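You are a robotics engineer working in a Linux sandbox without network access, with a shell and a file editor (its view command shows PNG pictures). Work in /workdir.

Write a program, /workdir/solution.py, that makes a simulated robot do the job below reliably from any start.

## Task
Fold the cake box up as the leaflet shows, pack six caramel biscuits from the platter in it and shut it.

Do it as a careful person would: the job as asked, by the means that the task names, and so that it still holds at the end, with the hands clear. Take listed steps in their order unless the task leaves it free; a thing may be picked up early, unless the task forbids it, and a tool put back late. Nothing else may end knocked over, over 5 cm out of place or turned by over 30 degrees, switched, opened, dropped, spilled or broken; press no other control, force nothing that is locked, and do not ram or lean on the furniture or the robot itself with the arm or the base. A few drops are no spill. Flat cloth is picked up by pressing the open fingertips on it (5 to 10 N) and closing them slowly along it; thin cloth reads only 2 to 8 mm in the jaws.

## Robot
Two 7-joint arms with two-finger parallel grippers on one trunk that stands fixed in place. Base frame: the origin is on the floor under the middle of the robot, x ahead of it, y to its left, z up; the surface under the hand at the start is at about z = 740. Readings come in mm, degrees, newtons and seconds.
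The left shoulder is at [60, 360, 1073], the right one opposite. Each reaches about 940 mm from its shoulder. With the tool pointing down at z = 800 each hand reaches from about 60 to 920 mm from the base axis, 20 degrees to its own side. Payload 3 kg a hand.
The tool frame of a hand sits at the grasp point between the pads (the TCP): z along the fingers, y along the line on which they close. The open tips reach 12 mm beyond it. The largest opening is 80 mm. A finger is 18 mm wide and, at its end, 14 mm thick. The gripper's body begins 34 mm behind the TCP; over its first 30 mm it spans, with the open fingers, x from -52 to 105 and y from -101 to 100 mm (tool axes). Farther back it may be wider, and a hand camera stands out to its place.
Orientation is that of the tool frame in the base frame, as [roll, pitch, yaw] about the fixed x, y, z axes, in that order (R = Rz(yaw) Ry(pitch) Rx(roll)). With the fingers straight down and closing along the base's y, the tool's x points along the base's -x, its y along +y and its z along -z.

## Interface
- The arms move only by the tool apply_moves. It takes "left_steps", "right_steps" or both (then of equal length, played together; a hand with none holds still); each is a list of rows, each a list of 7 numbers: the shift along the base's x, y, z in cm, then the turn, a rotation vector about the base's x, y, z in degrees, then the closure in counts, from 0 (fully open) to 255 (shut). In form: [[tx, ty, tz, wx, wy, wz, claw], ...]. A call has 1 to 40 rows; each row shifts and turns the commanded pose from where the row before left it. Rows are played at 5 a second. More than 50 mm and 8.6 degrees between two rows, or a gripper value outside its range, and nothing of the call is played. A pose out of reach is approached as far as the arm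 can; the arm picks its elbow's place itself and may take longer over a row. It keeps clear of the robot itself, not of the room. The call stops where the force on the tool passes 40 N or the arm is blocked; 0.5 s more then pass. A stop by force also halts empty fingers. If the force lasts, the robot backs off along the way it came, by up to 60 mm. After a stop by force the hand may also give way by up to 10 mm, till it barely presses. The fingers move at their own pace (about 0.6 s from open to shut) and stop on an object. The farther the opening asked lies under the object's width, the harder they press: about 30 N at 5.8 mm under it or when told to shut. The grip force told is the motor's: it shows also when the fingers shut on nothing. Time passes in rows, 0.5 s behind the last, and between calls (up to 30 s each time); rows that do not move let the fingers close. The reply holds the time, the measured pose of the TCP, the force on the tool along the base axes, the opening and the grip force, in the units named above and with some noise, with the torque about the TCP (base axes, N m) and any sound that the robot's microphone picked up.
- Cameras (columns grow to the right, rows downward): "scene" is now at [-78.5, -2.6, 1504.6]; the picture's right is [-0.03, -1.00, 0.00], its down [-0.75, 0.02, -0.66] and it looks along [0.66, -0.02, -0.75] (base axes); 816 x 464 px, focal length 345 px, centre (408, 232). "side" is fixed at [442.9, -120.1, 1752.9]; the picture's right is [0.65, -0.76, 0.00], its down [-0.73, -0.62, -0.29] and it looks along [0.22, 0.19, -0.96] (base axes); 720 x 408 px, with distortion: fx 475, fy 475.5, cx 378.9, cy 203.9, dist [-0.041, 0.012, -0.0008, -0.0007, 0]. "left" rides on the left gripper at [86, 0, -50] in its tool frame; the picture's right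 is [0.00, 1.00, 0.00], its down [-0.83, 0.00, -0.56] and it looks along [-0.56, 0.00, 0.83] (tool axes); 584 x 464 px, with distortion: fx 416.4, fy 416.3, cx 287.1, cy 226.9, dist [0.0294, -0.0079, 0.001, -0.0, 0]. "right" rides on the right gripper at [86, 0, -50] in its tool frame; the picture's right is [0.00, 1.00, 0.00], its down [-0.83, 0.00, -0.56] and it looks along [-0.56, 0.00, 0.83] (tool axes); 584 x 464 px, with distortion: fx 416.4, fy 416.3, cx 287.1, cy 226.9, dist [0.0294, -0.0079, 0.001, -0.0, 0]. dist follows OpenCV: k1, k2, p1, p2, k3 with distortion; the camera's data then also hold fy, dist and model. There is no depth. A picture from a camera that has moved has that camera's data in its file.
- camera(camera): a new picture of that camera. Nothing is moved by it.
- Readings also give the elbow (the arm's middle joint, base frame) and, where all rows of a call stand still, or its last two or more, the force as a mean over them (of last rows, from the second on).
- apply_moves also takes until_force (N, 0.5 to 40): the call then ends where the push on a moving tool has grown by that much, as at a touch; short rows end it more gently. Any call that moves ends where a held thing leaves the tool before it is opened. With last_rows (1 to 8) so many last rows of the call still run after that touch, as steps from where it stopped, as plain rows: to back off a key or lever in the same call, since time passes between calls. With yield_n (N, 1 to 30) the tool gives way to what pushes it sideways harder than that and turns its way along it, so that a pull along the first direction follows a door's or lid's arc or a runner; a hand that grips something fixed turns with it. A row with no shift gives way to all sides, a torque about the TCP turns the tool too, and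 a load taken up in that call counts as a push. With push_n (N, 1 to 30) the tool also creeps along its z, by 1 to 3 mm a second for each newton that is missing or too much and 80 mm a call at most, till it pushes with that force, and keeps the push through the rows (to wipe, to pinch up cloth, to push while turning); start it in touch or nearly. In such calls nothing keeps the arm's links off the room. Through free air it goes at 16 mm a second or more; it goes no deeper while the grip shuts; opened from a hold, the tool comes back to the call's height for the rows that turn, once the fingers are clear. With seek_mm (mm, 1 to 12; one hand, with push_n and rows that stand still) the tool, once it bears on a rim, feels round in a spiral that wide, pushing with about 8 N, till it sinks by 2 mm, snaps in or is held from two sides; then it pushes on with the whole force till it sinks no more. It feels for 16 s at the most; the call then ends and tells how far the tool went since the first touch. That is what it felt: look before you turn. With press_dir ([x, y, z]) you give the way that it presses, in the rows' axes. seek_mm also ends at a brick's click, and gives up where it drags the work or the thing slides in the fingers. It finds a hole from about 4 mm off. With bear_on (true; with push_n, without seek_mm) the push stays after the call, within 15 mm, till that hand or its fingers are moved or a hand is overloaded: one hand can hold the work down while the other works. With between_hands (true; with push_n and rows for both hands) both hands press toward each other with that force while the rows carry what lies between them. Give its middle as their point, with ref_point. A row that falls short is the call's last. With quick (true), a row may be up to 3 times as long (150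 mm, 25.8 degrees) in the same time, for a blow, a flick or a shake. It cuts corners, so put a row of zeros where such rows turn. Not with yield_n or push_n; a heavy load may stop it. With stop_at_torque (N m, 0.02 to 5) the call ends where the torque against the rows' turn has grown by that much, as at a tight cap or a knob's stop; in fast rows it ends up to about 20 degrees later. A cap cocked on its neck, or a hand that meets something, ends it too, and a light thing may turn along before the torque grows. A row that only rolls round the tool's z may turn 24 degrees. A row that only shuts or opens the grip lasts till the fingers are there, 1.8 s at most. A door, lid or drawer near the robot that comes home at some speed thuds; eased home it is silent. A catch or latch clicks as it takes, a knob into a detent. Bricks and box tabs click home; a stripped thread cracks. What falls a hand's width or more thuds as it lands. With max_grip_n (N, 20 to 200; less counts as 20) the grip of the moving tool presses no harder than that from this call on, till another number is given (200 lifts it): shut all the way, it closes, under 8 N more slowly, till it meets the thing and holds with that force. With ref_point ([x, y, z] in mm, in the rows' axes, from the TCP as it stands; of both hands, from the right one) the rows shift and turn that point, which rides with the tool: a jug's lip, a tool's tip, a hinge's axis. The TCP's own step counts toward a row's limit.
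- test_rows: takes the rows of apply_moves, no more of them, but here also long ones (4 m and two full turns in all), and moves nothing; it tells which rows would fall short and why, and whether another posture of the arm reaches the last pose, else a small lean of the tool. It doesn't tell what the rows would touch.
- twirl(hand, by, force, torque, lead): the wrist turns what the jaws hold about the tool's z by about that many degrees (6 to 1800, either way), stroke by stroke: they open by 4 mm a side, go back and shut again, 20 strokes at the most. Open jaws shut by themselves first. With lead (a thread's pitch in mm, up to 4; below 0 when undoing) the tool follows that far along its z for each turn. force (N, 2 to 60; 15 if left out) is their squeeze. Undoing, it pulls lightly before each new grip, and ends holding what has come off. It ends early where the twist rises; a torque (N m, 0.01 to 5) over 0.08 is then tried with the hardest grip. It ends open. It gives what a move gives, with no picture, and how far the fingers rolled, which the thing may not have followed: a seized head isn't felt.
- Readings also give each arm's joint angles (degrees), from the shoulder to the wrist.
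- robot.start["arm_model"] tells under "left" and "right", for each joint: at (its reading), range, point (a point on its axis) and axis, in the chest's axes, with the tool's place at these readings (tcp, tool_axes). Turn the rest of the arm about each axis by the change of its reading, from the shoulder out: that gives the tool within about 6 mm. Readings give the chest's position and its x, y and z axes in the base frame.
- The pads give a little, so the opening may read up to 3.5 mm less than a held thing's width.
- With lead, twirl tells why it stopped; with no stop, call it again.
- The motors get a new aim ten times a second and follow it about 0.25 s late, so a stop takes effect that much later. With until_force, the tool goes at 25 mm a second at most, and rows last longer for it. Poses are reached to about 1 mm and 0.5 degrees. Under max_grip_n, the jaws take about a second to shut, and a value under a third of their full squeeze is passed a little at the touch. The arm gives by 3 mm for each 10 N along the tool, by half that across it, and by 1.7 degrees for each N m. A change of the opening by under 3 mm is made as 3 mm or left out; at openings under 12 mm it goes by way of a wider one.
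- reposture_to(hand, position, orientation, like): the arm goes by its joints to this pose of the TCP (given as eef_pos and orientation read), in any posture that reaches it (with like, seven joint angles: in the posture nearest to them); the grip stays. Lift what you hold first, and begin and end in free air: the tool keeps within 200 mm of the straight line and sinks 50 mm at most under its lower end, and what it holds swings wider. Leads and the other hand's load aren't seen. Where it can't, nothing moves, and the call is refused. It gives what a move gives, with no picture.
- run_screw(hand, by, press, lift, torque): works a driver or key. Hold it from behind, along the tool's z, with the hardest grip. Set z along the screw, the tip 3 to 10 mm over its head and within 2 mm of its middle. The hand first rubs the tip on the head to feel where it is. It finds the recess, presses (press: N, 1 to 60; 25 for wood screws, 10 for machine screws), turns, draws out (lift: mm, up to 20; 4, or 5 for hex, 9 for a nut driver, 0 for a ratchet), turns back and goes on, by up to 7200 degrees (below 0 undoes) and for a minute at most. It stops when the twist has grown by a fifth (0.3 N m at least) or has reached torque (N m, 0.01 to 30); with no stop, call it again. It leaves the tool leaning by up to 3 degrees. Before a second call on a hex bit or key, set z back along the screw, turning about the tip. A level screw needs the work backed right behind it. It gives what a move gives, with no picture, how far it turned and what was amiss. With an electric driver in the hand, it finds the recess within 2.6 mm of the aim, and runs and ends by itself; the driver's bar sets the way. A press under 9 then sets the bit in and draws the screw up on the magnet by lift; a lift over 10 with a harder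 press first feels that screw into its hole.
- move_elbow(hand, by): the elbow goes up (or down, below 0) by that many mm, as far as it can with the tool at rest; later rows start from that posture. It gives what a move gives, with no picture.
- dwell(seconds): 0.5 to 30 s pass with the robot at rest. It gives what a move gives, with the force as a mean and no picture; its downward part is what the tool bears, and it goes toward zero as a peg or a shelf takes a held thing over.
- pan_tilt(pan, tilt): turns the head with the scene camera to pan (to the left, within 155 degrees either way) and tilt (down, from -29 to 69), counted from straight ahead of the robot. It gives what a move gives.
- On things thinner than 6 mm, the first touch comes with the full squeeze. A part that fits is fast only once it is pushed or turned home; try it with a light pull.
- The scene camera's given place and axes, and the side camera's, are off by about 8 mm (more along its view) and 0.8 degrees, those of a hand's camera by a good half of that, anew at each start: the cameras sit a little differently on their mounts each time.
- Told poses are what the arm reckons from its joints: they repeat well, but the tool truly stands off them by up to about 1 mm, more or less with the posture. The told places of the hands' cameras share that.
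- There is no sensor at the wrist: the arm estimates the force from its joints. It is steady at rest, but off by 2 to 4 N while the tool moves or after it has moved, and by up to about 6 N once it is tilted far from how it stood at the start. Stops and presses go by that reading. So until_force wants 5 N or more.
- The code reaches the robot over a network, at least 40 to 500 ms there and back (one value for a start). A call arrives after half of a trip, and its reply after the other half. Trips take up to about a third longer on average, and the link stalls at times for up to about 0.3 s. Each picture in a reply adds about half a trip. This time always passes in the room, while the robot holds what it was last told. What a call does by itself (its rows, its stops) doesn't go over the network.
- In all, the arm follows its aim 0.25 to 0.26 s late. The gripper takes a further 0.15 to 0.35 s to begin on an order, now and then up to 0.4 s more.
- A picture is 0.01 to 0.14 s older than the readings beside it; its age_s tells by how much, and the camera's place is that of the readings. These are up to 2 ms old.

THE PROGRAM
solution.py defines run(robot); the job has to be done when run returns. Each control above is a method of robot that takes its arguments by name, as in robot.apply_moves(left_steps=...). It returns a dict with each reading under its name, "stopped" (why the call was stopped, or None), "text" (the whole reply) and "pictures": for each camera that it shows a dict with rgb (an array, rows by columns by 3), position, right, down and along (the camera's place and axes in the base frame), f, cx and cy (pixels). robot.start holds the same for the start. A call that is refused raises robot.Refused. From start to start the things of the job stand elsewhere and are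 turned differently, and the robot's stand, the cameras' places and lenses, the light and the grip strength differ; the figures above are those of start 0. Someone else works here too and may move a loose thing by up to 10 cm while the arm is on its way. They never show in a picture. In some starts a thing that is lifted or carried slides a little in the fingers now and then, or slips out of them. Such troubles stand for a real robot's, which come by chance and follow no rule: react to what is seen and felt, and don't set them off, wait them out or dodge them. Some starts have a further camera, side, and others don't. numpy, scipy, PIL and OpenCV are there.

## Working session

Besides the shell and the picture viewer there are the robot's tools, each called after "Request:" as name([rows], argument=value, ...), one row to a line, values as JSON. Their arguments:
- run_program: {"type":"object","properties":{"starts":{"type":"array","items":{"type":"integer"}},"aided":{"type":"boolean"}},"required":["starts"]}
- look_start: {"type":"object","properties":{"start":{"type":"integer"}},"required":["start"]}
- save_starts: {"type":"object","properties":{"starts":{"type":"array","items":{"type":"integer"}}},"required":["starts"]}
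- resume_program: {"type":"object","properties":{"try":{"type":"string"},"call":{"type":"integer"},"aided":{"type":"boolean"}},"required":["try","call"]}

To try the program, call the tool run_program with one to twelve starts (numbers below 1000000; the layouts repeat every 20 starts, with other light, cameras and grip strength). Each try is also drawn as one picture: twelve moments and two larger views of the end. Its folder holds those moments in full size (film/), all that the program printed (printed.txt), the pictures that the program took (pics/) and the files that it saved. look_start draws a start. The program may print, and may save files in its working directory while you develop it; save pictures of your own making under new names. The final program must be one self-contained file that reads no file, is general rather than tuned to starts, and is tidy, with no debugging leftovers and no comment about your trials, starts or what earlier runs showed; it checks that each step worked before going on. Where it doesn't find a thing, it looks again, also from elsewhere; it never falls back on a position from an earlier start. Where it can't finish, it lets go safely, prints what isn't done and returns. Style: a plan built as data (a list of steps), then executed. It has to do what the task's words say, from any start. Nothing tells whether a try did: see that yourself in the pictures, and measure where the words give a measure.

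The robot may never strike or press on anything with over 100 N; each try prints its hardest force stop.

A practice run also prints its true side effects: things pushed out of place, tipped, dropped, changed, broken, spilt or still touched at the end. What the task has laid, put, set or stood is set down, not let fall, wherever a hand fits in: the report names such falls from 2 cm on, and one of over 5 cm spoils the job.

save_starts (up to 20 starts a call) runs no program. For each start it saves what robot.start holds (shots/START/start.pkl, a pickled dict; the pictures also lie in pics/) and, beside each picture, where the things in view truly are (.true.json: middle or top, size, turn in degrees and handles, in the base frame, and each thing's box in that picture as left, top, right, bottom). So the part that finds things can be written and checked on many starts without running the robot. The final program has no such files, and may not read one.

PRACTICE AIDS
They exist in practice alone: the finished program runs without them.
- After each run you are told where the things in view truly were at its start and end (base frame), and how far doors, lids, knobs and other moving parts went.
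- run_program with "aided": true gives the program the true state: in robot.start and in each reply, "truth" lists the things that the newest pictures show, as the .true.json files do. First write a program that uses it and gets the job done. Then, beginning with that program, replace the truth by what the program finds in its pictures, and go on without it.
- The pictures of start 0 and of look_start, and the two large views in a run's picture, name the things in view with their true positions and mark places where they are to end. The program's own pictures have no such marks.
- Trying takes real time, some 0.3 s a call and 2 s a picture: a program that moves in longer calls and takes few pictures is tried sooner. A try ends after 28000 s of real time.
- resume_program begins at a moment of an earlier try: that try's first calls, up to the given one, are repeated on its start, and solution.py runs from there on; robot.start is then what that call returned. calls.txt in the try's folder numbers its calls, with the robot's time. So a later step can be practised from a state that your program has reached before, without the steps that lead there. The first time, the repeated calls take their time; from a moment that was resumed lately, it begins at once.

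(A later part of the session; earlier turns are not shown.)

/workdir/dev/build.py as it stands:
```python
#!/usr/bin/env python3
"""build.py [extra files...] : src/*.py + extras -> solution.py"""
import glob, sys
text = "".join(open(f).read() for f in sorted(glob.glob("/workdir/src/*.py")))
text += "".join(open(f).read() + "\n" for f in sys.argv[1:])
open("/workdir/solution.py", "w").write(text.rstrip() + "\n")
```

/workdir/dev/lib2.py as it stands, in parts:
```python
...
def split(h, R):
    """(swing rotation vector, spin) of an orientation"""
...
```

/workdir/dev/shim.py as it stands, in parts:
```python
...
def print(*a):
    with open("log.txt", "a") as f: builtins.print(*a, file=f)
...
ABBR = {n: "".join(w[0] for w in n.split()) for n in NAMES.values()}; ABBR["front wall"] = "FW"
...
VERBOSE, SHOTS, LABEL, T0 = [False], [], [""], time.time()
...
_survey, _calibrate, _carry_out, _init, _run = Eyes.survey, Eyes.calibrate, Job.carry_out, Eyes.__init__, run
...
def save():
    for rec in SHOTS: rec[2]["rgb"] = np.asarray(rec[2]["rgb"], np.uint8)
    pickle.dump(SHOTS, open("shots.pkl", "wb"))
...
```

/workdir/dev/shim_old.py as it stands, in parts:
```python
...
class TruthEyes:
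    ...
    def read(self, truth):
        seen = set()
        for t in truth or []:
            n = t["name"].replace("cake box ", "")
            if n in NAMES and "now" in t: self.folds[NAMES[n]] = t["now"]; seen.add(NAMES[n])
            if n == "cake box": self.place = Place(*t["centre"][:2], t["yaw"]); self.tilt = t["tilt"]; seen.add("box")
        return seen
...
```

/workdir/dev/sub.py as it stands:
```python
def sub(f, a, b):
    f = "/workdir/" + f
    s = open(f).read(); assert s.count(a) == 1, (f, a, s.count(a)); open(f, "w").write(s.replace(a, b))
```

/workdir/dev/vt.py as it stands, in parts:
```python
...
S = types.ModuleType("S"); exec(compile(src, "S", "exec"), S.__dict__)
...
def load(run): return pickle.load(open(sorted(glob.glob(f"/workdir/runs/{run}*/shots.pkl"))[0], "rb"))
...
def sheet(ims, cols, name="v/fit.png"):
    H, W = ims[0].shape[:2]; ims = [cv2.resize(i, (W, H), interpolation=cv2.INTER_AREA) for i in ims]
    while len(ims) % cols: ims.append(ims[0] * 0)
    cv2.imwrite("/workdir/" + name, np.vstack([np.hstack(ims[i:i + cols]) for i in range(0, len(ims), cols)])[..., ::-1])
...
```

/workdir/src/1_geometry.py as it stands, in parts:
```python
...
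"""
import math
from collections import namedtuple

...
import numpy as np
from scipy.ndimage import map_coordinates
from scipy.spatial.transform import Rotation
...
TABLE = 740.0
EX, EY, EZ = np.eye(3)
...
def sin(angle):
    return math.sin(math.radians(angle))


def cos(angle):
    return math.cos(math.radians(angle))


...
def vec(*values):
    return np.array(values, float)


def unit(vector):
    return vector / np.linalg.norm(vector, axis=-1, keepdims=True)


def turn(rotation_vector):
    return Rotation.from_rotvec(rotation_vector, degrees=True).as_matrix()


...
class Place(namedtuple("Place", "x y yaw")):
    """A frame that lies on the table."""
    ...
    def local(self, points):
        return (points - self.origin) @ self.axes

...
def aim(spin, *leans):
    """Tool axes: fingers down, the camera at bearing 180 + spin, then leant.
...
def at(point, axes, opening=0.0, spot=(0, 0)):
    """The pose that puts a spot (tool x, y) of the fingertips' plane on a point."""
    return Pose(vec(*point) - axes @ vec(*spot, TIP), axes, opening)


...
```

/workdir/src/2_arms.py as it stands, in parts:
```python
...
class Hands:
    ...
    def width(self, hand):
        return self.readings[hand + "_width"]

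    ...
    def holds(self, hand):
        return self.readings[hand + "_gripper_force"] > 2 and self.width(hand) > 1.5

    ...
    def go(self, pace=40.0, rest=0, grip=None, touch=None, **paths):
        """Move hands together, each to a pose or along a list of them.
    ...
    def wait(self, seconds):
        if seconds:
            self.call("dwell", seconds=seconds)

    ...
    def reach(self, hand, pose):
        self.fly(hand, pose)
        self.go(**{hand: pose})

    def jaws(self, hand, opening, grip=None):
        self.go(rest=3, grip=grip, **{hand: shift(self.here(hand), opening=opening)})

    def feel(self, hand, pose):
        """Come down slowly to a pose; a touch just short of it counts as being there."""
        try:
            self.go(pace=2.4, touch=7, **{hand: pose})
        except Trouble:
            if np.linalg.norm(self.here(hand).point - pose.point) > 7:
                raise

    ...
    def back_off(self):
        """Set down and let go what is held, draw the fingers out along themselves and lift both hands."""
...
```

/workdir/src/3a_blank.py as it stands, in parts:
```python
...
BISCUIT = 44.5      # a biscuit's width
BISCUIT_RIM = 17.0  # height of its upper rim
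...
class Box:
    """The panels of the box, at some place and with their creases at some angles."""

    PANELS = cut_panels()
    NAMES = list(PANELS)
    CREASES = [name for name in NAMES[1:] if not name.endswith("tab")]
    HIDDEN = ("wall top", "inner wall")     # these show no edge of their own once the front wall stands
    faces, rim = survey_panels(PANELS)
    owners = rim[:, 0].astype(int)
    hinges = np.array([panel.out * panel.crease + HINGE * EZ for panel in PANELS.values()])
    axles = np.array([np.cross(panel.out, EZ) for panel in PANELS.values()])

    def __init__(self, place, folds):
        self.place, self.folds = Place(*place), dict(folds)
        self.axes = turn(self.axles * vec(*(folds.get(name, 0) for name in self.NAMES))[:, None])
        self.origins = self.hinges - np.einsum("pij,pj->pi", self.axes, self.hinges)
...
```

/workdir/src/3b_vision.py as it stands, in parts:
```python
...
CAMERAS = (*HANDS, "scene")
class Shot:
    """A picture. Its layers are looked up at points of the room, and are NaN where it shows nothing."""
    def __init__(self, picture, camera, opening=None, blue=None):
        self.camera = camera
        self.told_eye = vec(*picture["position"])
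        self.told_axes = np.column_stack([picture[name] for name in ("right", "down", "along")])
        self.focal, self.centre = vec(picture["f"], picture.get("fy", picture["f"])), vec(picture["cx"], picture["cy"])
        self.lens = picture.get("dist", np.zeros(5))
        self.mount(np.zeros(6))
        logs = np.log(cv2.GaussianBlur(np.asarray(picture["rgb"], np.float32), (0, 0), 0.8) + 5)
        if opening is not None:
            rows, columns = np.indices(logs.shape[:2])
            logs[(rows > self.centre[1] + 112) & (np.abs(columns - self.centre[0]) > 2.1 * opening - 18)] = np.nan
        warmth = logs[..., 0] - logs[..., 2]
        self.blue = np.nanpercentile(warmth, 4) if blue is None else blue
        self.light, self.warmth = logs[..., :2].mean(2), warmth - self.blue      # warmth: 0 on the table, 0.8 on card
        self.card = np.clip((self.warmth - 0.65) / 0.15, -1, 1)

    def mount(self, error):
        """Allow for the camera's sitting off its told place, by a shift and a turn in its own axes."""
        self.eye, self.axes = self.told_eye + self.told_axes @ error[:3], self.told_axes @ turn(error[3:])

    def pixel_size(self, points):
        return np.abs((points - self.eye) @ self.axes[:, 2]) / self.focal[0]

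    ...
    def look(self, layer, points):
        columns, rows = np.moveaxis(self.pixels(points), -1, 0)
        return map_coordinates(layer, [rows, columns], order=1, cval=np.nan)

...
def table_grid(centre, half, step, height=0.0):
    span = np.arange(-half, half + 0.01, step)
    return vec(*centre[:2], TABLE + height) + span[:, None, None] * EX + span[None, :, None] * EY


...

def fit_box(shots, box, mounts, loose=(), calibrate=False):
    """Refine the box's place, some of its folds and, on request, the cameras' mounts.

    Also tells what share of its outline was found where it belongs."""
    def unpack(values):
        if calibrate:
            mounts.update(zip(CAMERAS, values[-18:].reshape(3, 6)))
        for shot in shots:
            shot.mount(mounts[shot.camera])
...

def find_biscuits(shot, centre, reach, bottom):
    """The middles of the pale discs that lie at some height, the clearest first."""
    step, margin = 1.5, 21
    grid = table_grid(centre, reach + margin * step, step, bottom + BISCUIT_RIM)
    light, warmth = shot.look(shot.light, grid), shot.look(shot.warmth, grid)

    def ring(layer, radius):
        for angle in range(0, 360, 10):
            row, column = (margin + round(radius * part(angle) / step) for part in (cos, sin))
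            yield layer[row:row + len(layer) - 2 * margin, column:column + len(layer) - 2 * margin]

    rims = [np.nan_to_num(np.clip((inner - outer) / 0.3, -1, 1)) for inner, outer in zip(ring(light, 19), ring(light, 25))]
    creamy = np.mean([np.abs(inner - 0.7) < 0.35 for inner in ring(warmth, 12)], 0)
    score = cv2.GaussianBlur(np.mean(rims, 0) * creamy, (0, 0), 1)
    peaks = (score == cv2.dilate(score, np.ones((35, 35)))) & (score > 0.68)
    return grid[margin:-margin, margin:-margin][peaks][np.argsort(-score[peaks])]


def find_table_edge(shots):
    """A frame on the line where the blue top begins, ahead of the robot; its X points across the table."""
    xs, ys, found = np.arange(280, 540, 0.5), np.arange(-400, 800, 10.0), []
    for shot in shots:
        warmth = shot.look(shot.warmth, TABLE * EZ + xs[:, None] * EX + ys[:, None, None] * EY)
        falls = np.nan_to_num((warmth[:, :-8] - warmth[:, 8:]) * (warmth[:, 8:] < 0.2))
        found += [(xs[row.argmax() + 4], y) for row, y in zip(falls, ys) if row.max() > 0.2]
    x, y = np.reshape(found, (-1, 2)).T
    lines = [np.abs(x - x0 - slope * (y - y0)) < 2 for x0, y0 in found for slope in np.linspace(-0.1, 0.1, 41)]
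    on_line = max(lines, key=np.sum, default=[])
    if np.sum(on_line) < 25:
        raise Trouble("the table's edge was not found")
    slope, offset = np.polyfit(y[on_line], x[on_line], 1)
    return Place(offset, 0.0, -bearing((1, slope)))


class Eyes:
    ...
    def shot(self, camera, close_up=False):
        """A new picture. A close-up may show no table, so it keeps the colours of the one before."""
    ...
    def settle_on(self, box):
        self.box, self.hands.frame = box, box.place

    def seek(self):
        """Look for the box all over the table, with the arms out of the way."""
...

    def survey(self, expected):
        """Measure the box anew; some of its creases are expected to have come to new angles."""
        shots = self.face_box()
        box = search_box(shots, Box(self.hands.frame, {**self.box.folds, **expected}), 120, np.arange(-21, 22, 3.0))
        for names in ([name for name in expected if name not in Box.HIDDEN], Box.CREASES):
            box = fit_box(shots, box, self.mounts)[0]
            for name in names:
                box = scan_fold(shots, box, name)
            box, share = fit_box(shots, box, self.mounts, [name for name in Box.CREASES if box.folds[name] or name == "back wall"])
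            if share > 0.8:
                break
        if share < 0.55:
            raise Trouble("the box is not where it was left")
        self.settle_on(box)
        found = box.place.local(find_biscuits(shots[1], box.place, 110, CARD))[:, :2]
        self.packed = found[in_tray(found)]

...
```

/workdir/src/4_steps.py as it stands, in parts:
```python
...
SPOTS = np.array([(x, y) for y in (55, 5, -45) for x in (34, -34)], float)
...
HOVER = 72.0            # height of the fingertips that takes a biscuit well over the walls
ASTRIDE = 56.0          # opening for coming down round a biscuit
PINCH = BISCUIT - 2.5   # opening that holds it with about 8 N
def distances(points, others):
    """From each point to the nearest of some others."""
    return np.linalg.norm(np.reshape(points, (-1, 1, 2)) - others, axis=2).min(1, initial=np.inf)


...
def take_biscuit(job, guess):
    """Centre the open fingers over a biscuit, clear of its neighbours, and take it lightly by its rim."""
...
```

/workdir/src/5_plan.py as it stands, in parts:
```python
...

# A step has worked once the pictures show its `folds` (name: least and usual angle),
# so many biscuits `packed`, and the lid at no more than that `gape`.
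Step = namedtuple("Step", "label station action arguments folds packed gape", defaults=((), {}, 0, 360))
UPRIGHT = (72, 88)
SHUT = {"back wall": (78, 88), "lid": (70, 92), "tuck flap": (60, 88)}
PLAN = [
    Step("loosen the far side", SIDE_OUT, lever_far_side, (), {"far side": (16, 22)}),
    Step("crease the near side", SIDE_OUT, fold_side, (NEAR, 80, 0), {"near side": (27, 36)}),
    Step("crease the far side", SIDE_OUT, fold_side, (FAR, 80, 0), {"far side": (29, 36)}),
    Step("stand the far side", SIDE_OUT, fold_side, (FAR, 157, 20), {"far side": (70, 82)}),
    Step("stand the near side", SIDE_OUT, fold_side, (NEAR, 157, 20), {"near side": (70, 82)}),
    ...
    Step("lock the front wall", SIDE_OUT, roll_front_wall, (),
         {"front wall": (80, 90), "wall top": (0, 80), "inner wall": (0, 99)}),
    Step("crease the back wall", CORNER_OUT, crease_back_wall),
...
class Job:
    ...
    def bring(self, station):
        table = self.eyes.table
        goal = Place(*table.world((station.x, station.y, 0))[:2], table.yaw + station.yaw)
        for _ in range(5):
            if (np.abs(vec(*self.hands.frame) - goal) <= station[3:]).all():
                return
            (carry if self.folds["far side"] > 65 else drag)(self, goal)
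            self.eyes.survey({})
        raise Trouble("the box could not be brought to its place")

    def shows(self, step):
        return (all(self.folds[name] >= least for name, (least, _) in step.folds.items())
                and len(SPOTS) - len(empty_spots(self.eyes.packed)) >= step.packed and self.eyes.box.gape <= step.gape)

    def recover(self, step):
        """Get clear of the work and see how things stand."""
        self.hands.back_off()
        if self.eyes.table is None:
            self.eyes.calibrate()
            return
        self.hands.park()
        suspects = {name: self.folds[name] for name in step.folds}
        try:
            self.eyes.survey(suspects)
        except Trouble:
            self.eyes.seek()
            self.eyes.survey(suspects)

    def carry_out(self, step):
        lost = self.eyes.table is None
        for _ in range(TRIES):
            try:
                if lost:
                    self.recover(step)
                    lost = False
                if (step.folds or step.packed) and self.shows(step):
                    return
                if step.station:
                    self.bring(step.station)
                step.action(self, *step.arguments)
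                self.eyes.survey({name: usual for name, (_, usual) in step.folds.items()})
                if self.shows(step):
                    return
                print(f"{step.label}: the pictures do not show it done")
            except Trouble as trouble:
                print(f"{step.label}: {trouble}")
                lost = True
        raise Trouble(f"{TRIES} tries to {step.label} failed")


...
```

```bash
cd /workdir; cat > dev/e1.py <<'EOF'
from sub import sub
F2, F3a, F3b, F4, F5 = ("src/" + n for n in ("2_arms.py", "3a_blank.py", "3b_vision.py", "4_steps.py", "5_plan.py"))
sub(F3a, '''    HIDDEN = ("wall top", "inner wall")     # these show no edge of their own once the front wall stands
''', '')
sub(F3b, '''    def survey(self, expected):
        """Measure the box anew; some of its creases are expected to have come to new angles."""
''', '''    def survey(self, expected=(), watched=()):
        """Measure the box anew. Some creases are expected at new angles; the watched ones may be at any."""
''')
sub(F3b, "{**self.box.folds, **expected}", "{**self.box.folds, **dict(expected)}")
sub(F3b, "([name for name in expected if name not in Box.HIDDEN], Box.CREASES)", "(watched, Box.CREASES)")
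sub(F5, '''# A step has worked once the pictures show its `folds` (name: least and usual angle),
# so many biscuits `packed`, and the lid at no more than that `gape`.
Step = namedtuple("Step", "label station action arguments folds packed gape", defaults=((), {}, 0, 360))
UPRIGHT = (72, 88)
SHUT = {"back wall": (78, 88), "lid": (70, 92), "tuck flap": (60, 88)}
''', '''

class Step(namedtuple("Step", "label station action arguments folds packed gape", defaults=((), {}, 0, 360))):
    """A step has worked once the pictures show its `folds`, so many biscuits `packed` and no wider a `gape` of the lid.

    A fold is given by its least and its usual angle; one that ends up hidden has no least."""

    @property
    def usual(self):
        return {name: usual for name, (_, usual) in self.folds.items()}

    @property
    def least(self):
        return {name: least for name, (least, _) in self.folds.items() if least}


UPRIGHT = (72, 88)
SHUT = {"back wall": (78, 88), "lid": (70, 92), "tuck flap": (None, 88)}
'''[1:])
sub(F5, '"wall top": (0, 80), "inner wall": (0, 99)', '"wall top": (None, 80), "inner wall": (None, 99)')
sub(F5, "gape=3)", "gape=4.5)")
sub(F5, "self.eyes.survey({})", "self.eyes.survey()")
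sub(F5, "for name, (least, _) in step.folds.items())\n", "for name, least in step.least.items())\n")
sub(F5, '''        suspects = {name: self.folds[name] for name in step.folds}
        try:
            self.eyes.survey(suspects)
        except Trouble:
            self.eyes.seek()
            self.eyes.survey(suspects)
''', '''        try:
            self.eyes.survey(watched=step.least)
        except Trouble:
            self.eyes.seek()
            self.eyes.survey(watched=step.least)
''')
sub(F5, "self.eyes.survey({name: usual for name, (_, usual) in step.folds.items()})", "self.eyes.survey(step.usual, step.least)")
sub("dev/shim.py", '''def survey(self, expected):
    try: _survey(self, expected)''', '''def survey(self, *a, **k):
    try: _survey(self, *a, **k)''')
EOF
cd dev; python3 e1.py; cd ..
cat > dev/state.py <<'EOF'
#!/usr/bin/env python3
"""state.py run line-pattern : print code that restores a Job from a run's log (last survey before/at the pattern)"""
import sys, re, glob
log = open(glob.glob(f"/workdir/runs/{sys.argv[1]}*/log.txt")[0]).read().split("\n")
table = [l for l in log if l.startswith("   table")][-1]
end = [i for i, l in enumerate(log) if sys.argv[2] in l][0]
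line = [l for l in log[:end + 1] if l.startswith((" survey", " calibrate"))][-1]
nums = lambda s: [float(v) for v in s.split()]
print(f'''def restore(robot):
    job = Job(robot); eyes = job.eyes
    eyes.table = Place(*{nums(re.search(r"\[(.*?)\]", table).group(1))})
    eyes.mounts.update({{k: vec(*v) for k, v in {table[table.index("{"):]}.items()}})
    folds = dict.fromkeys(Box.NAMES, 0.0); back = {{v: k for k, v in ABBR.items()}}
    folds.update({{back[a]: float(b) for a, b in {re.findall(r" ([A-Za-z]+)(-?\d+)", line)}}})
    eyes.settle_on(Box({nums(re.search(r"#\d+ \[(.*?)\]", line).group(1))}, folds))
    eyes.packed = np.reshape({(re.search(r"(\[\[.*\]\])", line) or [0, "[]"])[1]}, (-1, 2)).astype(float)
    for cam in CAMERAS: eyes.blues[cam] = eyes.shot("scene").blue
    return job
''')
EOF
chmod +x dev/state.py; dev/state.py 048_start8 "== pack biscuit 6" > dev/x0.py; cat dev/x0.py | cut -c1-200
cat > dev/x1.py <<'EOF'
def run(robot):
  try:
    job = restore(robot); hands, eyes = job.hands, job.eyes
    hands.back_off(); eyes.survey()
    step = [s for s in PLAN if s.packed == 6][0]
    job.carry_out(step)
    for x, y in ((-34, -118), (-34, -104), (-34, -96), (-34, -88), (-34, -78), (-34, -62), (-20, -30)):
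        print("#### release at", x, y)
        start = take_biscuit(job, SPOTS[5])
        hands.go(right=[at((*start[:2], HOVER), aim(start[2]), PINCH), at((x, y, HOVER), aim(80), PINCH)])
        hands.jaws("right", 56); hands.back_off(); eyes.survey()
        print("   lies", [(eyes.box.place.local(vec(*t["centre"])).round().tolist(), t["tilt"]) for t in SHOTS[-1][3] if "biscuit" in t["name"] and (eyes.box.place.local(vec(*t["centre"]))[1] < -15)])
        job.carry_out(step)
  except Exception: print(traceback.format_exc())
  finally: save()
EOF
python3 dev/build.py dev/shim.py dev/x0.py dev/x1.py
```

```text
def restore(robot):
    job = Job(robot); eyes = job.eyes
    eyes.table = Place(*[402.6, 0.0, -0.1])
    eyes.mounts.update({k: vec(*v) for k, v in {'left': [-1.55, -1.41, 0.56, -0.51, -0.1, 0.09], 'right': [-3.88, -2.83, 7.05, -0.26, -0.15, 0.06], 'scene': [0.79, 9.18, -6.58, -0.08, 0.04, -0.34]}.it
    folds = dict.fromkeys(Box.NAMES, 0.0); back = {v: k for k, v in ABBR.items()}
    folds.update({back[a]: float(b) for a, b in [('FW', '90'), ('wt', '80'), ('iw', '99'), ('tf', '52'), ('ns', '91'), ('nw', '92'), ('nfe', '88'), ('nbe', '89'), ('fs', '91'), ('fw', '95'), ('ffe', '
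    eyes.settle_on(Box([493.0, 174.1, 14.9], folds))
    eyes.packed = np.reshape([[-36, 7], [32, 56], [-35, 57], [32, 6], [32, -42]], (-1, 2)).astype(float)
    for cam in CAMERAS: eyes.blues[cam] = eyes.shot("scene").blue
    return job
```

Request:
resume_program(try="048_start8", call=594, aided=true)

```text
start 8: the program ran to its end; ended at 1304 s after 117 calls; force stops 0; side effects: caramel cake was dropped, not set down; caramel biscuit was let fall 5 cm into its place; picture: runs/052_start8/film.png
truly, at the start (base frame, mm): cake box middle [544.0, 237.0, 741.0], turned -3.0 degrees; caramel biscuit middle [475.0, -65.0, 758.0], turned -110.0 degrees; cake box inside top [544.0, 239.0, 743.0], turned -3.0 degrees; caramel biscuit middle [619.0, -161.0, 758.0], turned 10.0 degrees; caramel biscuit middle [580.0, -94.0, 758.0], turned -70.0 degrees; caramel biscuit middle [541.0, -26.0, 758.0], turned -150.0 degrees; caramel biscuit middle [514.0, -132.0, 758.0], turned -30.0 degrees; caramel biscuit middle [553.0, -200.0, 758.0], turned 50.0 degrees; red t-shirt middle [776.0, -307.0, 772.0], its own corners (two of the hem, then the upper outer ends) [[758.0, -316.0, 761.0], [779.0, -322.0, 741.0], [795.0, -247.0, 741.0], [800.0, -412.0, 747.0]], the middle of its top edge [838.0, -311.0, 741.0], 19% lying open; cake box right side middle [658.0, 232.0, 741.0], turned to 0.0 degrees (shut 90.0, open 0.0); platter middle [547.0, -113.0, 744.0], turned -150.0 degrees; cake box right front ear middle [652.0, 111.0, 741.0], turned to -0.0 degrees (shut 90.0, open 0.0); cake box right back ear middle [663.0, 350.0, 741.0], turned to 0.0 degrees (shut 90.0, open 0.0); cake box leaflet middle [898.0, 194.0, 873.0], turned -93.0 degrees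; cake box front wall middle [538.0, 118.0, 741.0], turned to -0.0 degrees (shut 90.0, open 0.0); cake box back wall middle [549.0, 356.0, 741.0], turned to -0.0 degrees (shut 90.0, open 0.0)
truly, at the end (base frame, mm): cake box middle [493.0, 173.0, 741.0], turned 15.0 degrees; caramel biscuit middle [509.0, 236.0, 753.0], turned 60.0 degrees; cake box inside top [493.0, 175.0, 743.0], turned 15.0 degrees; caramel biscuit middle [446.0, 219.0, 753.0], turned -21.0 degrees; caramel biscuit middle [523.0, 187.0, 753.0], turned 140.0 degrees; caramel biscuit middle [458.0, 171.0, 753.0], turned -60.0 degrees; caramel biscuit middle [535.0, 140.0, 753.0], turned 100.0 degrees; caramel biscuit middle [487.0, 49.0, 760.0], turned 36.0 degrees; cake box right lid wing middle [512.0, 423.0, 763.0], turned to 97.8 degrees (shut 90.0, open 0.0); cake box lid flap middle [407.0, 497.0, 760.0], turned to 52.5 degrees (shut 90.0, open 0.0); cake box lid middle [433.0, 399.0, 744.0], turned to -1.7 degrees (shut 90.0, open 0.0); cake box left lid wing middle [352.0, 381.0, 763.0], turned to 96.3 degrees (shut 90.0, open 0.0); cake box right back ear middle [529.0, 279.0, 766.0], turned to 87.6 degrees (shut 90.0, open 0.0); platter middle [547.0, -113.0, 744.0], turned -150.0 degrees; cake box back wall middle [462.0, 289.0, 742.0], turned to 2.0 degrees (shut 90.0, open 0.0); cake box left back ear middle [409.0, 247.0, 766.0], turned to 87.5 degrees (shut 90.0, open 0.0)
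truly, parts that move: cake box right side turns from 90 (shut) to 0 (open) degrees: 0 at the start, 0 to 89.9 on the way, 89.9 at the end; cake box right front ear turns from 90 (shut) to 0 (open) degrees: -0 at the start, -0 to 89.6 on the way, 89.6 at the end; cake box right back ear turns from 90 (shut) to 0 (open) degrees: 0 at the start, 0 to 87.6 on the way, 87.6 at the end; cake box front wall turns from 90 (shut) to 0 (open) degrees: -0 at the start, -0 to 89.6 on the way, 89.6 at the end; cake box back wall turns from 90 (shut) to 0 (open) degrees: -0 at the start, -0 to 2 on the way, 2 at the end; cake box wall top turns from 90 (shut) to 0 (open) degrees: 76.2 at the start, 76.2 to 76.2 on the way, 76.2 at the end; cake box inner wall turns from 90 (shut) to 0 (open) degrees: 102.7 at the start, 102.7 to 102.7 on the way, 102.7 at the end; cake box right lid wing turns from 90 (shut) to 0 (open) degrees: 97.8 at the start, 97.8 to 97.8 on the way, 97.8 at the end
```

```bash
cd /workdir; dev/L 300 | sed 's/FW.*fbe[0-9/]*//' | cut -c1-200
```

```text
 survey [1140] #3 [493.  174.2  14.9] err[0. 0. 0.] 0.96  [[-36, 7], [32, 56], [-35, 57], [32, 6], [32, -42]]
== pack biscuit 6 (real 9 s)
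 survey [1170] #7 [493.2 174.2  14.9] err[0. 0. 0.] 0.95  [[-36, 7], [32, 56], [-35, 57], [32, 6], [-35, -42], [32, -42]]
#### release at -34 -118
 survey [1198] #11 [492.8 173.8  14.7] err[0. 1. 0.] 0.93  [[-36, 7], [31, 56], [-35, 57], [32, 7], [32, -42]]
   lies [([32.0, -43.0, 13.0], 0), ([-37.0, -119.0, 20.0], 34)]
== pack biscuit 6 (real 51 s)
pack biscuit 6: no further biscuit was found
 survey [1222] #20 [492.6 174.   14.8] err[0. 1. 0.] 0.95  [[-34, 7], [31, 56], [-35, 57], [32, 6], [32, -42]]
pack biscuit 6: no further biscuit was found
 survey [1245] #29 [492.8 173.8  14.8] err[0. 1. 0.] 0.92  [[-36, 7], [31, 56], [-35, 57], [32, 7], [32, -42]]
pack biscuit 6: no further biscuit was found
 survey [1269] #38 [492.7 174.1  14.8] err[0. 1. 0.] 0.94  [[-36, 7], [31, 56], [-35, 57], [32, 6], [32, -42]]
pack biscuit 6: no further biscuit was found
 survey [1294] #47 [492.7 174.   14.8] err[0. 1. 0.] 0.94  [[-34, 7], [31, 56], [-35, 57], [32, 6], [32, -42]]
pack biscuit 6: no further biscuit was found
Traceback (most recent call last):
  File "solution.py", line 1395, in run
    job.carry_out(step)
    ~~~~~~~~~~~~~^^^^^^
  File "solution.py", line 1359, in carry_out
    LABEL[0] = step.label; print("==", step.label, f"(real {time.time() - T0:.0f} s)"); _carry_out(self, step)
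                                                                                        ~~~~~~~~~~^^^^^^^^^^^^
  File "solution.py", line 1290, in carry_out
    raise Trouble(f"{TRIES} tries to {step.label} failed")
<run_path>.Trouble: 5 tries to pack biscuit 6 failed
```

```bash
cd /workdir; cat > dev/x1.py <<'EOF'
def run(robot):
  try:
    job = restore(robot); hands, eyes = job.hands, job.eyes
    hands.back_off(); eyes.survey()
    place = eyes.box.place
    def where(cam="right"):
        eyes.shot(cam)
        all_ = [(place.local(vec(*t["centre"])), t["tilt"]) for t in SHOTS[-1][3] if "biscuit" in t["name"]]
        return [b for b in all_ if distances(b[0][:2], SPOTS[:5])[0] > 12]
    p = where("scene")[0][0]
    for k, (x, y, moving) in enumerate(((-34, -124, 1), (-34, -108, 0), (-34, -100, 0), (-34, -94, 0), (-34, -88, 0), (-34, -82, 0), (-34, -74, 0), (-34, -66, 0),
                                         (-34, -114, 1), (-34, -104, 1), (-34, -94, 1), (-34, -84, 1), (0, -60, 0), (-34, -28, 0))):
        LABEL[0] = f"drop {k}"
        try:
            hands.reach("right", at((*p[:2], HOVER), aim(0), ASTRIDE))
            start = take_biscuit(job, p[:2])
            hands.go(right=[at((*start[:2], HOVER), aim(start[2]), PINCH), at((x, y - 120 * moving, HOVER), aim(90), PINCH)])
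            if moving:
                hands.go(pace=30, right=[at((x, y - 60, HOVER), aim(90), PINCH), at((x, y - 30, HOVER), aim(90), 54), at((x, y + 60, HOVER), aim(90), 54)])
            else: hands.jaws("right", 54)
            hands.go(right=at((x, y, HOVER + 10), aim(90), ASTRIDE)); hands.wait(1)
            LABEL[0] = f"lies {k}"
            b = where() or where("scene")
            print("#### release", k, x, y, moving, "lies", [(q.round().tolist(), t) for q, t in b])
            hands.go(right=at((x, y, HOVER + 10), aim(0), ASTRIDE)); where()
            p, tilt = b[0]
            LABEL[0] = f"fix {k}"
            if tilt > 12:
                hands.go(right=at((*p[:2], HOVER), aim(90), ASTRIDE)); where()
                hands.feel("right", at((*p[:2], p[2] - 4), aim(90), ASTRIDE))
                hands.jaws("right", BISCUIT + 3, grip=20); hands.jaws("right", PINCH)
                print("   holds", hands.holds("right"), hands.width("right"), hands.readings["right_gripper_force"])
                hands.go(pace=20, right=[at((*p[:2], HOVER + 14), aim(90), PINCH), at((30, -170, HOVER + 14), aim(90), PINCH), at((30, -170, 40), aim(90), PINCH)])
                hands.feel("right", at((30, -170, p[2] - 4 - 3 * (p[1] > -94)), aim(90), PINCH)); hands.jaws("right", 56)
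                hands.go(right=at((30, -170, HOVER), aim(90), 56))
                b = where() or where("scene"); print("   laid", [(q.round().tolist(), t) for q, t in b]); p = b[0][0]
        except Trouble as t:
            print("TROUBLE", t); hands.back_off(); b = where("scene") or where(); print("   ", b); p = b[0][0]
  except Exception: print(traceback.format_exc())
  finally: save()
EOF
python3 dev/build.py dev/shim.py dev/x0.py dev/x1.py
```

```text
(no output)
```

Request:
resume_program(try="048_start8", call=594, aided=true)

```text
start 8: the program ran to its end; ended at 1322 s after 162 calls; force stops 0; side effects: none; picture: runs/053_start8/film.png
truly, at the start (base frame, mm): cake box middle [544.0, 237.0, 741.0], turned -3.0 degrees; caramel biscuit middle [475.0, -65.0, 758.0], turned -110.0 degrees; cake box inside top [544.0, 239.0, 743.0], turned -3.0 degrees; caramel biscuit middle [619.0, -161.0, 758.0], turned 10.0 degrees; caramel biscuit middle [580.0, -94.0, 758.0], turned -70.0 degrees; caramel biscuit middle [541.0, -26.0, 758.0], turned -150.0 degrees; caramel biscuit middle [514.0, -132.0, 758.0], turned -30.0 degrees; caramel biscuit middle [553.0, -200.0, 758.0], turned 50.0 degrees; red t-shirt middle [776.0, -307.0, 772.0], its own corners (two of the hem, then the upper outer ends) [[758.0, -316.0, 761.0], [779.0, -322.0, 741.0], [795.0, -247.0, 741.0], [800.0, -412.0, 747.0]], the middle of its top edge [838.0, -311.0, 741.0], 19% lying open; cake box right side middle [658.0, 232.0, 741.0], turned to 0.0 degrees (shut 90.0, open 0.0); platter middle [547.0, -113.0, 744.0], turned -150.0 degrees; cake box right front ear middle [652.0, 111.0, 741.0], turned to -0.0 degrees (shut 90.0, open 0.0); cake box right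 back ear middle [663.0, 350.0, 741.0], turned to 0.0 degrees (shut 90.0, open 0.0); cake box leaflet middle [898.0, 194.0, 873.0], turned -93.0 degrees; cake box front wall middle [538.0, 118.0, 741.0], turned to -0.0 degrees (shut 90.0, open 0.0); cake box back wall middle [549.0, 356.0, 741.0], turned to -0.0 degrees (shut 90.0, open 0.0)
truly, at the end (base frame, mm): cake box middle [493.0, 174.0, 741.0], turned 15.0 degrees; caramel biscuit middle [510.0, 236.0, 753.0], turned 60.0 degrees; cake box inside top [493.0, 175.0, 743.0], turned 15.0 degrees; caramel biscuit middle [446.0, 219.0, 753.0], turned -20.0 degrees; caramel biscuit middle [523.0, 187.0, 753.0], turned 140.0 degrees; caramel biscuit middle [458.0, 171.0, 753.0], turned -60.0 degrees; caramel biscuit middle [536.0, 141.0, 753.0], turned 101.0 degrees; caramel biscuit middle [568.0, 20.0, 755.0], turned -77.0 degrees; cake box wall top middle [517.0, 85.0, 791.0], turned to 76.2 degrees (shut 90.0, open 0.0); cake box front wall middle [518.0, 82.0, 766.0], turned to 89.6 degrees (shut 90.0, open 0.0); cake box inner wall middle [516.0, 89.0, 768.0], turned to 102.7 degrees (shut 90.0, open 0.0); cake box right front ear middle [575.0, 101.0, 766.0], turned to 89.6 degrees (shut 90.0, open 0.0); cake box left front ear middle [459.0, 70.0, 766.0], turned to 89.6 degrees (shut 90.0, open 0.0); cake box right lid wing middle [512.0, 423.0, 762.0], turned to 97.8 degrees (shut 90.0, open 0.0); platter middle [547.0, -113.0, 744.0], turned -150.0 degrees; cake box lid flap middle [407.0, 497.0, 759.0], turned to 52.5 degrees (shut 90.0, open 0.0)
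truly, parts that move: cake box right side turns from 90 (shut) to 0 (open) degrees: 0 at the start, 0 to 89.9 on the way, 89.9 at the end; cake box right front ear turns from 90 (shut) to 0 (open) degrees: -0 at the start, -0 to 89.6 on the way, 89.6 at the end; cake box right back ear turns from 90 (shut) to 0 (open) degrees: 0 at the start, 0 to 0 on the way, 0 at the end; cake box front wall turns from 90 (shut) to 0 (open) degrees: -0 at the start, -0 to 89.6 on the way, 89.6 at the end; cake box back wall turns from 90 (shut) to 0 (open) degrees: -0 at the start, -0 to -0 on the way, -0 at the end; cake box wall top turns from 90 (shut) to 0 (open) degrees: 76.2 at the start, 76.2 to 76.2 on the way, 76.2 at the end; cake box inner wall turns from 90 (shut) to 0 (open) degrees: 102.7 at the start, 102.7 to 102.7 on the way, 102.7 at the end; cake box right lid wing turns from 90 (shut) to 0 (open) degrees: 97.8 at the start, 97.8 to 97.8 on the way, 97.8 at the end
```

```bash
cd /workdir; dev/L 300 | sed 's/FW.*fbe[0-9/]*//' | cut -c1-160
```

```text
 survey [1140] #3 [493.  174.3  14.9] err[0. 0. 0.] 0.96  [[-36, 7], [32, 56], [-35, 57], [32, 6], [32, -42]]
#### release 0 -34 -124 1 lies [([-34.0, -154.0, 14.0], 12)]
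#### release 1 -34 -108 0 lies [([-31.0, -144.0, 10.0], 180)]
   holds True 43.9 10.0
   [1216] apply R[  31. -170.   12.] F[-1.  0. -1.] w43.9 ['stopped in row 15 (right hand): the force on the tool changed by as much as was asked; the commanded
   laid [([33.0, -168.0, 15.0], 165)]
TROUBLE the biscuit is not where it was seen
    [(array([  32.8, -168.4,   15. ]), 165)]
TROUBLE the biscuit is not where it was seen
    [(array([  32.8, -168.4,   15. ]), 165)]
TROUBLE the biscuit is not where it was seen
    [(array([  32.8, -168.4,   15. ]), 165)]
TROUBLE the biscuit is not where it was seen
    [(array([  32.8, -168.4,   15. ]), 165)]
TROUBLE the biscuit is not where it was seen
    [(array([  32.8, -168.4,   15. ]), 165)]
TROUBLE the biscuit is not where it was seen
    [(array([  32.8, -168.4,   15. ]), 165)]
TROUBLE the biscuit is not where it was seen
    [(array([  32.8, -168.4,   15. ]), 165)]
TROUBLE the biscuit is not where it was seen
    [(array([  32.8, -168.4,   15. ]), 165)]
TROUBLE the biscuit is not where it was seen
    [(array([  32.8, -168.4,   15. ]), 165)]
TROUBLE the biscuit is not where it was seen
    [(array([  32.8, -168.4,   15. ]), 165)]
TROUBLE the biscuit is not where it was seen
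    [(array([  32.8, -168.4,   15. ]), 165)]
TROUBLE the biscuit is not where it was seen
    [(array([  32.8, -168.4,   15. ]), 165)]
```

```bash
cd /workdir; python3 - <<'EOF'
import pickle,cv2,numpy as np,glob
A=pickle.load(open('runs/053_start8/shots.pkl','rb')); B=pickle.load(open('runs/052_start8/shots.pkl','rb'))
print([(i,a[0],a[1]) for i,a in enumerate(A)][:22]); print([(i,a[1]) for i,a in enumerate(B)][8:20])
ims=[cv2.resize(np.ascontiguousarray(r[2]['rgb']),(420,334),interpolation=cv2.INTER_AREA) for r in (A[5],A[7],A[8],A[14],B[8],B[11])]
cv2.imwrite('v/sheet.png',np.vstack([np.hstack(ims[:3]),np.hstack(ims[3:])])[...,::-1])
EOF
```

```text
[(0, '', 'scene'), (1, '', 'scene'), (2, '', 'scene'), (3, '', 'left'), (4, '', 'right'), (5, '', 'scene'), (6, 'drop 0', 'right'), (7, 'lies 0', 'right'), (8, 'lies 0', 'right'), (9, 'drop 1', 'right'), (10, 'lies 1', 'right'), (11, 'lies 1', 'right'), (12, 'fix 1', 'right'), (13, 'fix 1', 'right'), (14, 'drop 2', 'right'), (15, 'drop 2', 'right'), (16, 'drop 2', 'scene'), (17, 'drop 3', 'right'), (18, 'drop 3', 'right'), (19, 'drop 3', 'scene'), (20, 'drop 4', 'right'), (21, 'drop 4', 'right')]
[(8, 'right'), (9, 'right'), (10, 'right'), (11, 'left'), (12, 'right'), (13, 'scene'), (14, 'scene'), (15, 'right'), (16, 'scene'), (17, 'right'), (18, 'scene'), (19, 'right')]
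```

View /workdir/v/sheet.png

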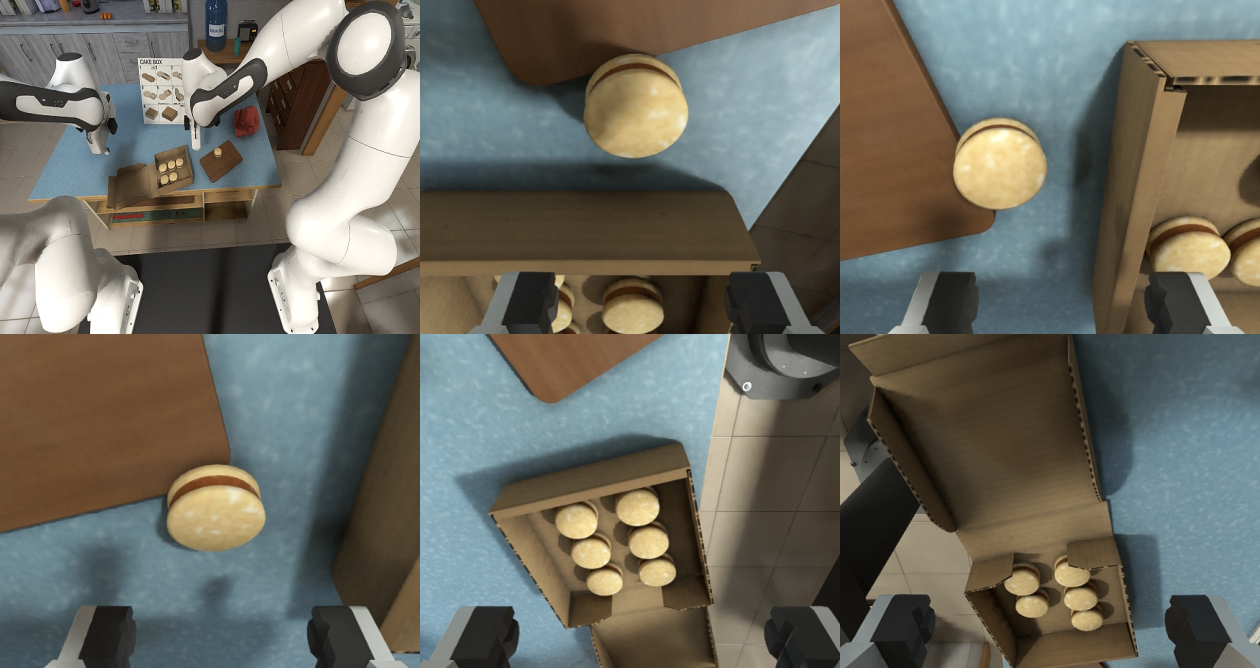

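```bash
cd /workdir; cat > dev/e1.py <<'EOF'
from sub import sub
F2, F3a, F3b, F4, F5 = ("src/" + n for n in ("2_arms.py", "3a_blank.py", "3b_vision.py", "4_steps.py", "5_plan.py"))
def between(f, a, b, new):
    s = open("/workdir/" + f).read(); i = s.index(a); j = s.index(b, i) if b else len(s)
    open("/workdir/" + f, "w").write(s[:i] + new + s[j:])
sub(F3b, '''        self.light, self.warmth = logs[..., :2].mean(2), warmth - self.blue      # warmth: 0 on the table, 0.8 on card
''', '''        self.light, self.warmth = logs[..., :2].mean(2), warmth - self.blue      # warmth: 0 on the table, 0.8 on card
        self.pale = self.light + 0.6 * np.minimum(self.warmth, 0.55)
''')
between(F3b, "def find_biscuits", "def find_table_edge", '''CIRCLE = np.array([(cos(angle), sin(angle), 0) for angle in range(0, 360, 10)])


def rim_score(inner, outer, warmth):
    """How much rings (first axis) look like a biscuit's rim: paler inside than out, and creamy in the middle."""
    return np.nan_to_num(np.clip((inner - outer) / 0.3, -1, 1)).mean(0) * (np.abs(warmth - 0.7) < 0.35).mean(0)


def find_biscuits(shot, centre, reach, bottom, least=0.68):
    """The middles of the pale discs that lie flat at some height, the clearest first."""
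    step, margin = 1.5, 21
    grid = table_grid(centre, reach + margin * step, step, bottom + BISCUIT_RIM)
    pale, warmth, size = shot.look(shot.pale, grid), shot.look(shot.warmth, grid), len(grid) - 2 * margin

    def ring(layer, radius):
        corners = margin + np.round(radius / step * CIRCLE).astype(int)
        return np.array([layer[row:row + size, column:column + size] for row, column, _ in corners])

    score = cv2.GaussianBlur(rim_score(ring(pale, 19), ring(pale, 25), ring(warmth, 12)), (0, 0), 1)
    peaks = (score == cv2.dilate(score, np.ones((35, 35)))) & (score > least)
    return grid[margin:-margin, margin:-margin][peaks][np.argsort(-score[peaks])]


def fit_biscuit(shot, guess):
    """A biscuit about there that may lie tilted: its score, its middle and its tilt as a rotation vector."""
    def judge(poses, slack):
        axes = turn(poses[:, 3:] @ (EX, EY))
        out = np.einsum("nij,kj->kni", axes, CIRCLE)
        away = np.clip(4 * (out * unit(poses[:, :3] - shot.eye)).sum(-1, keepdims=True), -1, 1)
        rim = poses[:, :3] + axes[..., 2] * RIM_HALF * away
        inner, outer = (shot.look(shot.pale, rim + (RIM_RADIUS + by) * out) for by in (-slack, slack))
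        return rim_score(inner, outer, shot.look(shot.warmth, rim + 12 * out)) - np.linalg.norm(poses[:, 3:], axis=1) / 1000

    tilts = [(0, 0)] + [tilt * way[:2] for tilt in (20, 40, 60) for way in CIRCLE[::4]]
    poses = np.array([(*point, *tilt) for point in table_grid(guess, 12, 3, guess[2] - TABLE).reshape(-1, 3) for tilt in tilts])
    pose = poses[judge(poses, 3.5).argmax()]
    moves = np.array(list(itertools.product((0, -1, 1), repeat=5)), float) @ block_diag(
        [EX, EY, 3 * unit(guess - shot.eye)], 4 * np.eye(2))
    for stride, slack in ((2, 3), (1, 2), (0.5, 1.2), (0.25, 0.8)):
        for _ in range(5):
            poses = pose + stride * moves
            pose = poses[judge(poses, max(slack, 1.5 * shot.pixel_size(guess))).argmax()]
    tilt = pose[3:] @ (EX, EY)
    return judge(pose[None], 3)[0], pose[:3] - RIM_UP * turn(tilt)[:, 2], tilt


RIM_HALF, RIM_RADIUS, RIM_UP = 2.0, 22.0, 6.0


''')
sub("src/1_geometry.py", "import math\n", "import itertools\nimport math\n")
sub("src/1_geometry.py", "from scipy.ndimage", "from scipy.linalg import block_diag\nfrom scipy.ndimage")
EOF
cd dev; python3 e1.py; cat >> vt.py <<'EOF'
import re
def mounts(run):
    run = {"052": "048_start8", "053": "048_start8"}.get(run[:3], run)
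    l = [l for l in open(glob.glob(f"/workdir/runs/{run}*/log.txt")[0]) if l.startswith("   table")][-1]
    return {k: np.array(v) for k, v in eval(l[l.index("{"):]).items()}
def shots_of(run, pick):
    """shots as the program made them (close-ups keep the blue of the view before)"""
    R, M, blues, out = load(run), mounts(run), {}, []
    for i, rec in enumerate(R):
        close = rec[1] != "scene" and rec[4][rec[1] + "_eef_pos"][2] < 930
        if close or pick(i, rec, False):
            if close and not pick(i, rec, True): continue
            if close:
                j = max(k for k in range(i) if R[k][1] == rec[1] and R[k][4][rec[1] + "_eef_pos"][2] >= 930)
                blue = shot(R[j]).blue
            s = S.Shot(rec[2], rec[1], rec[4][rec[1] + "_width"] if rec[1] != "scene" else None, blue if close else None)
            s.rgb, s.rec, s.i = rec[2]["rgb"], rec, i; s.mount(M[rec[1]]); out.append(s)
    return out
def biscuits(s): return [(np.array(t["centre"]), min(t["tilt"], 180 - t["tilt"])) for t in s.rec[3] if "biscuit" in t["name"] and t["centre"][2] > 0]
EOF
cat > t10.py <<'EOF'
from vt import *
data = []
for run in ("046_start6", "048_start8", "048_start17", "048_start5", "048_start18"):
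    data += shots_of(run, lambda i, rec, close: close and rec[0].startswith("pack") and rec[1] == "right" and rec[4]["right_eef_pos"][2] < 840)
tilted = shots_of("053", lambda i, rec, close: close and i in (7, 8, 10, 11, 13, 14))
def test(data, show=False):
    E = []
    for s in data:
        tcp = np.array(s.rec[4]["right_eef_pos"]); c, tilt = min(biscuits(s), key=lambda b: np.linalg.norm(b[0][:2] - tcp[:2]))
        f = S.find_biscuits(s, c, 30, 8, 0.3)
        if not len(f): print("none", s.i); continue
        t0 = time.time(); score, m, t = S.fit_biscuit(s, f[0])
        away = S.unit((c - s.eye) * [1, 1, 0]); side = np.cross(S.EZ, away)
        E.append([score, (m - c) @ away, (m - c) @ side, (m - c)[2], t @ side, t @ away])
        if show: print(s.i, np.array(E[-1]), tilt, round(np.linalg.norm(t)), f"{time.time() - t0:.2f}s")
    return np.array(E)
for S.RIM_HALF, S.RIM_RADIUS, S.RIM_UP in ((2, 22, 6), (1, 22, 6), (2, 22.4, 6), (1.5, 22.2, 6)):
    E = test(data); print(S.RIM_HALF, S.RIM_RADIUS, len(E), "median", np.median(E, 0), "sd", E.std(0), "min", E[:, 0].min())
test(tilted, True)
EOF
python3 t10.py
```

```text
2 22 40 median [ 0.94  0.2   0.6  -0.12 -0.35  0.  ] sd [0.09 2.67 1.79 1.12 4.95 0.92] min 0.7222222089767456
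1 22 40 median [ 0.98 -0.73  0.64  1.16  0.    0.  ] sd [0.09 1.78 1.82 0.98 6.15 0.92] min 0.7222222089767456
2 22.4 40 median [ 0.9   0.48  0.59 -1.81 -1.21  0.  ] sd [0.08 2.53 1.72 1.19 5.69 2.85] min 0.7449405027259991
1.5 22.2 40 median [ 0.97  0.76  0.63 -0.65  0.    0.  ] sd [0.09 2.31 1.85 1.   6.09 1.02] min 0.7222222089767456
7 [ 0.74 -1.61 -0.    0.28 -2.85 -0.95] 12 3 0.09s
8 [  0.93  -2.23   1.09   0.37 -14.02  -0.72] 12 14 0.08s
10 [ 1.   -0.6   0.91  0.7  -1.51  1.65] 0 2 0.07s
11 [ 0.99  1.38  1.09 -1.69  0.    0.  ] 0 0 0.07s
13 [  0.87  -2.69   0.84  -0.36 -12.4   10.3 ] 15 16 0.07s
14 [ 0.98  2.92  0.17 -3.04 10.69 -2.93] 15 11 0.07s
```

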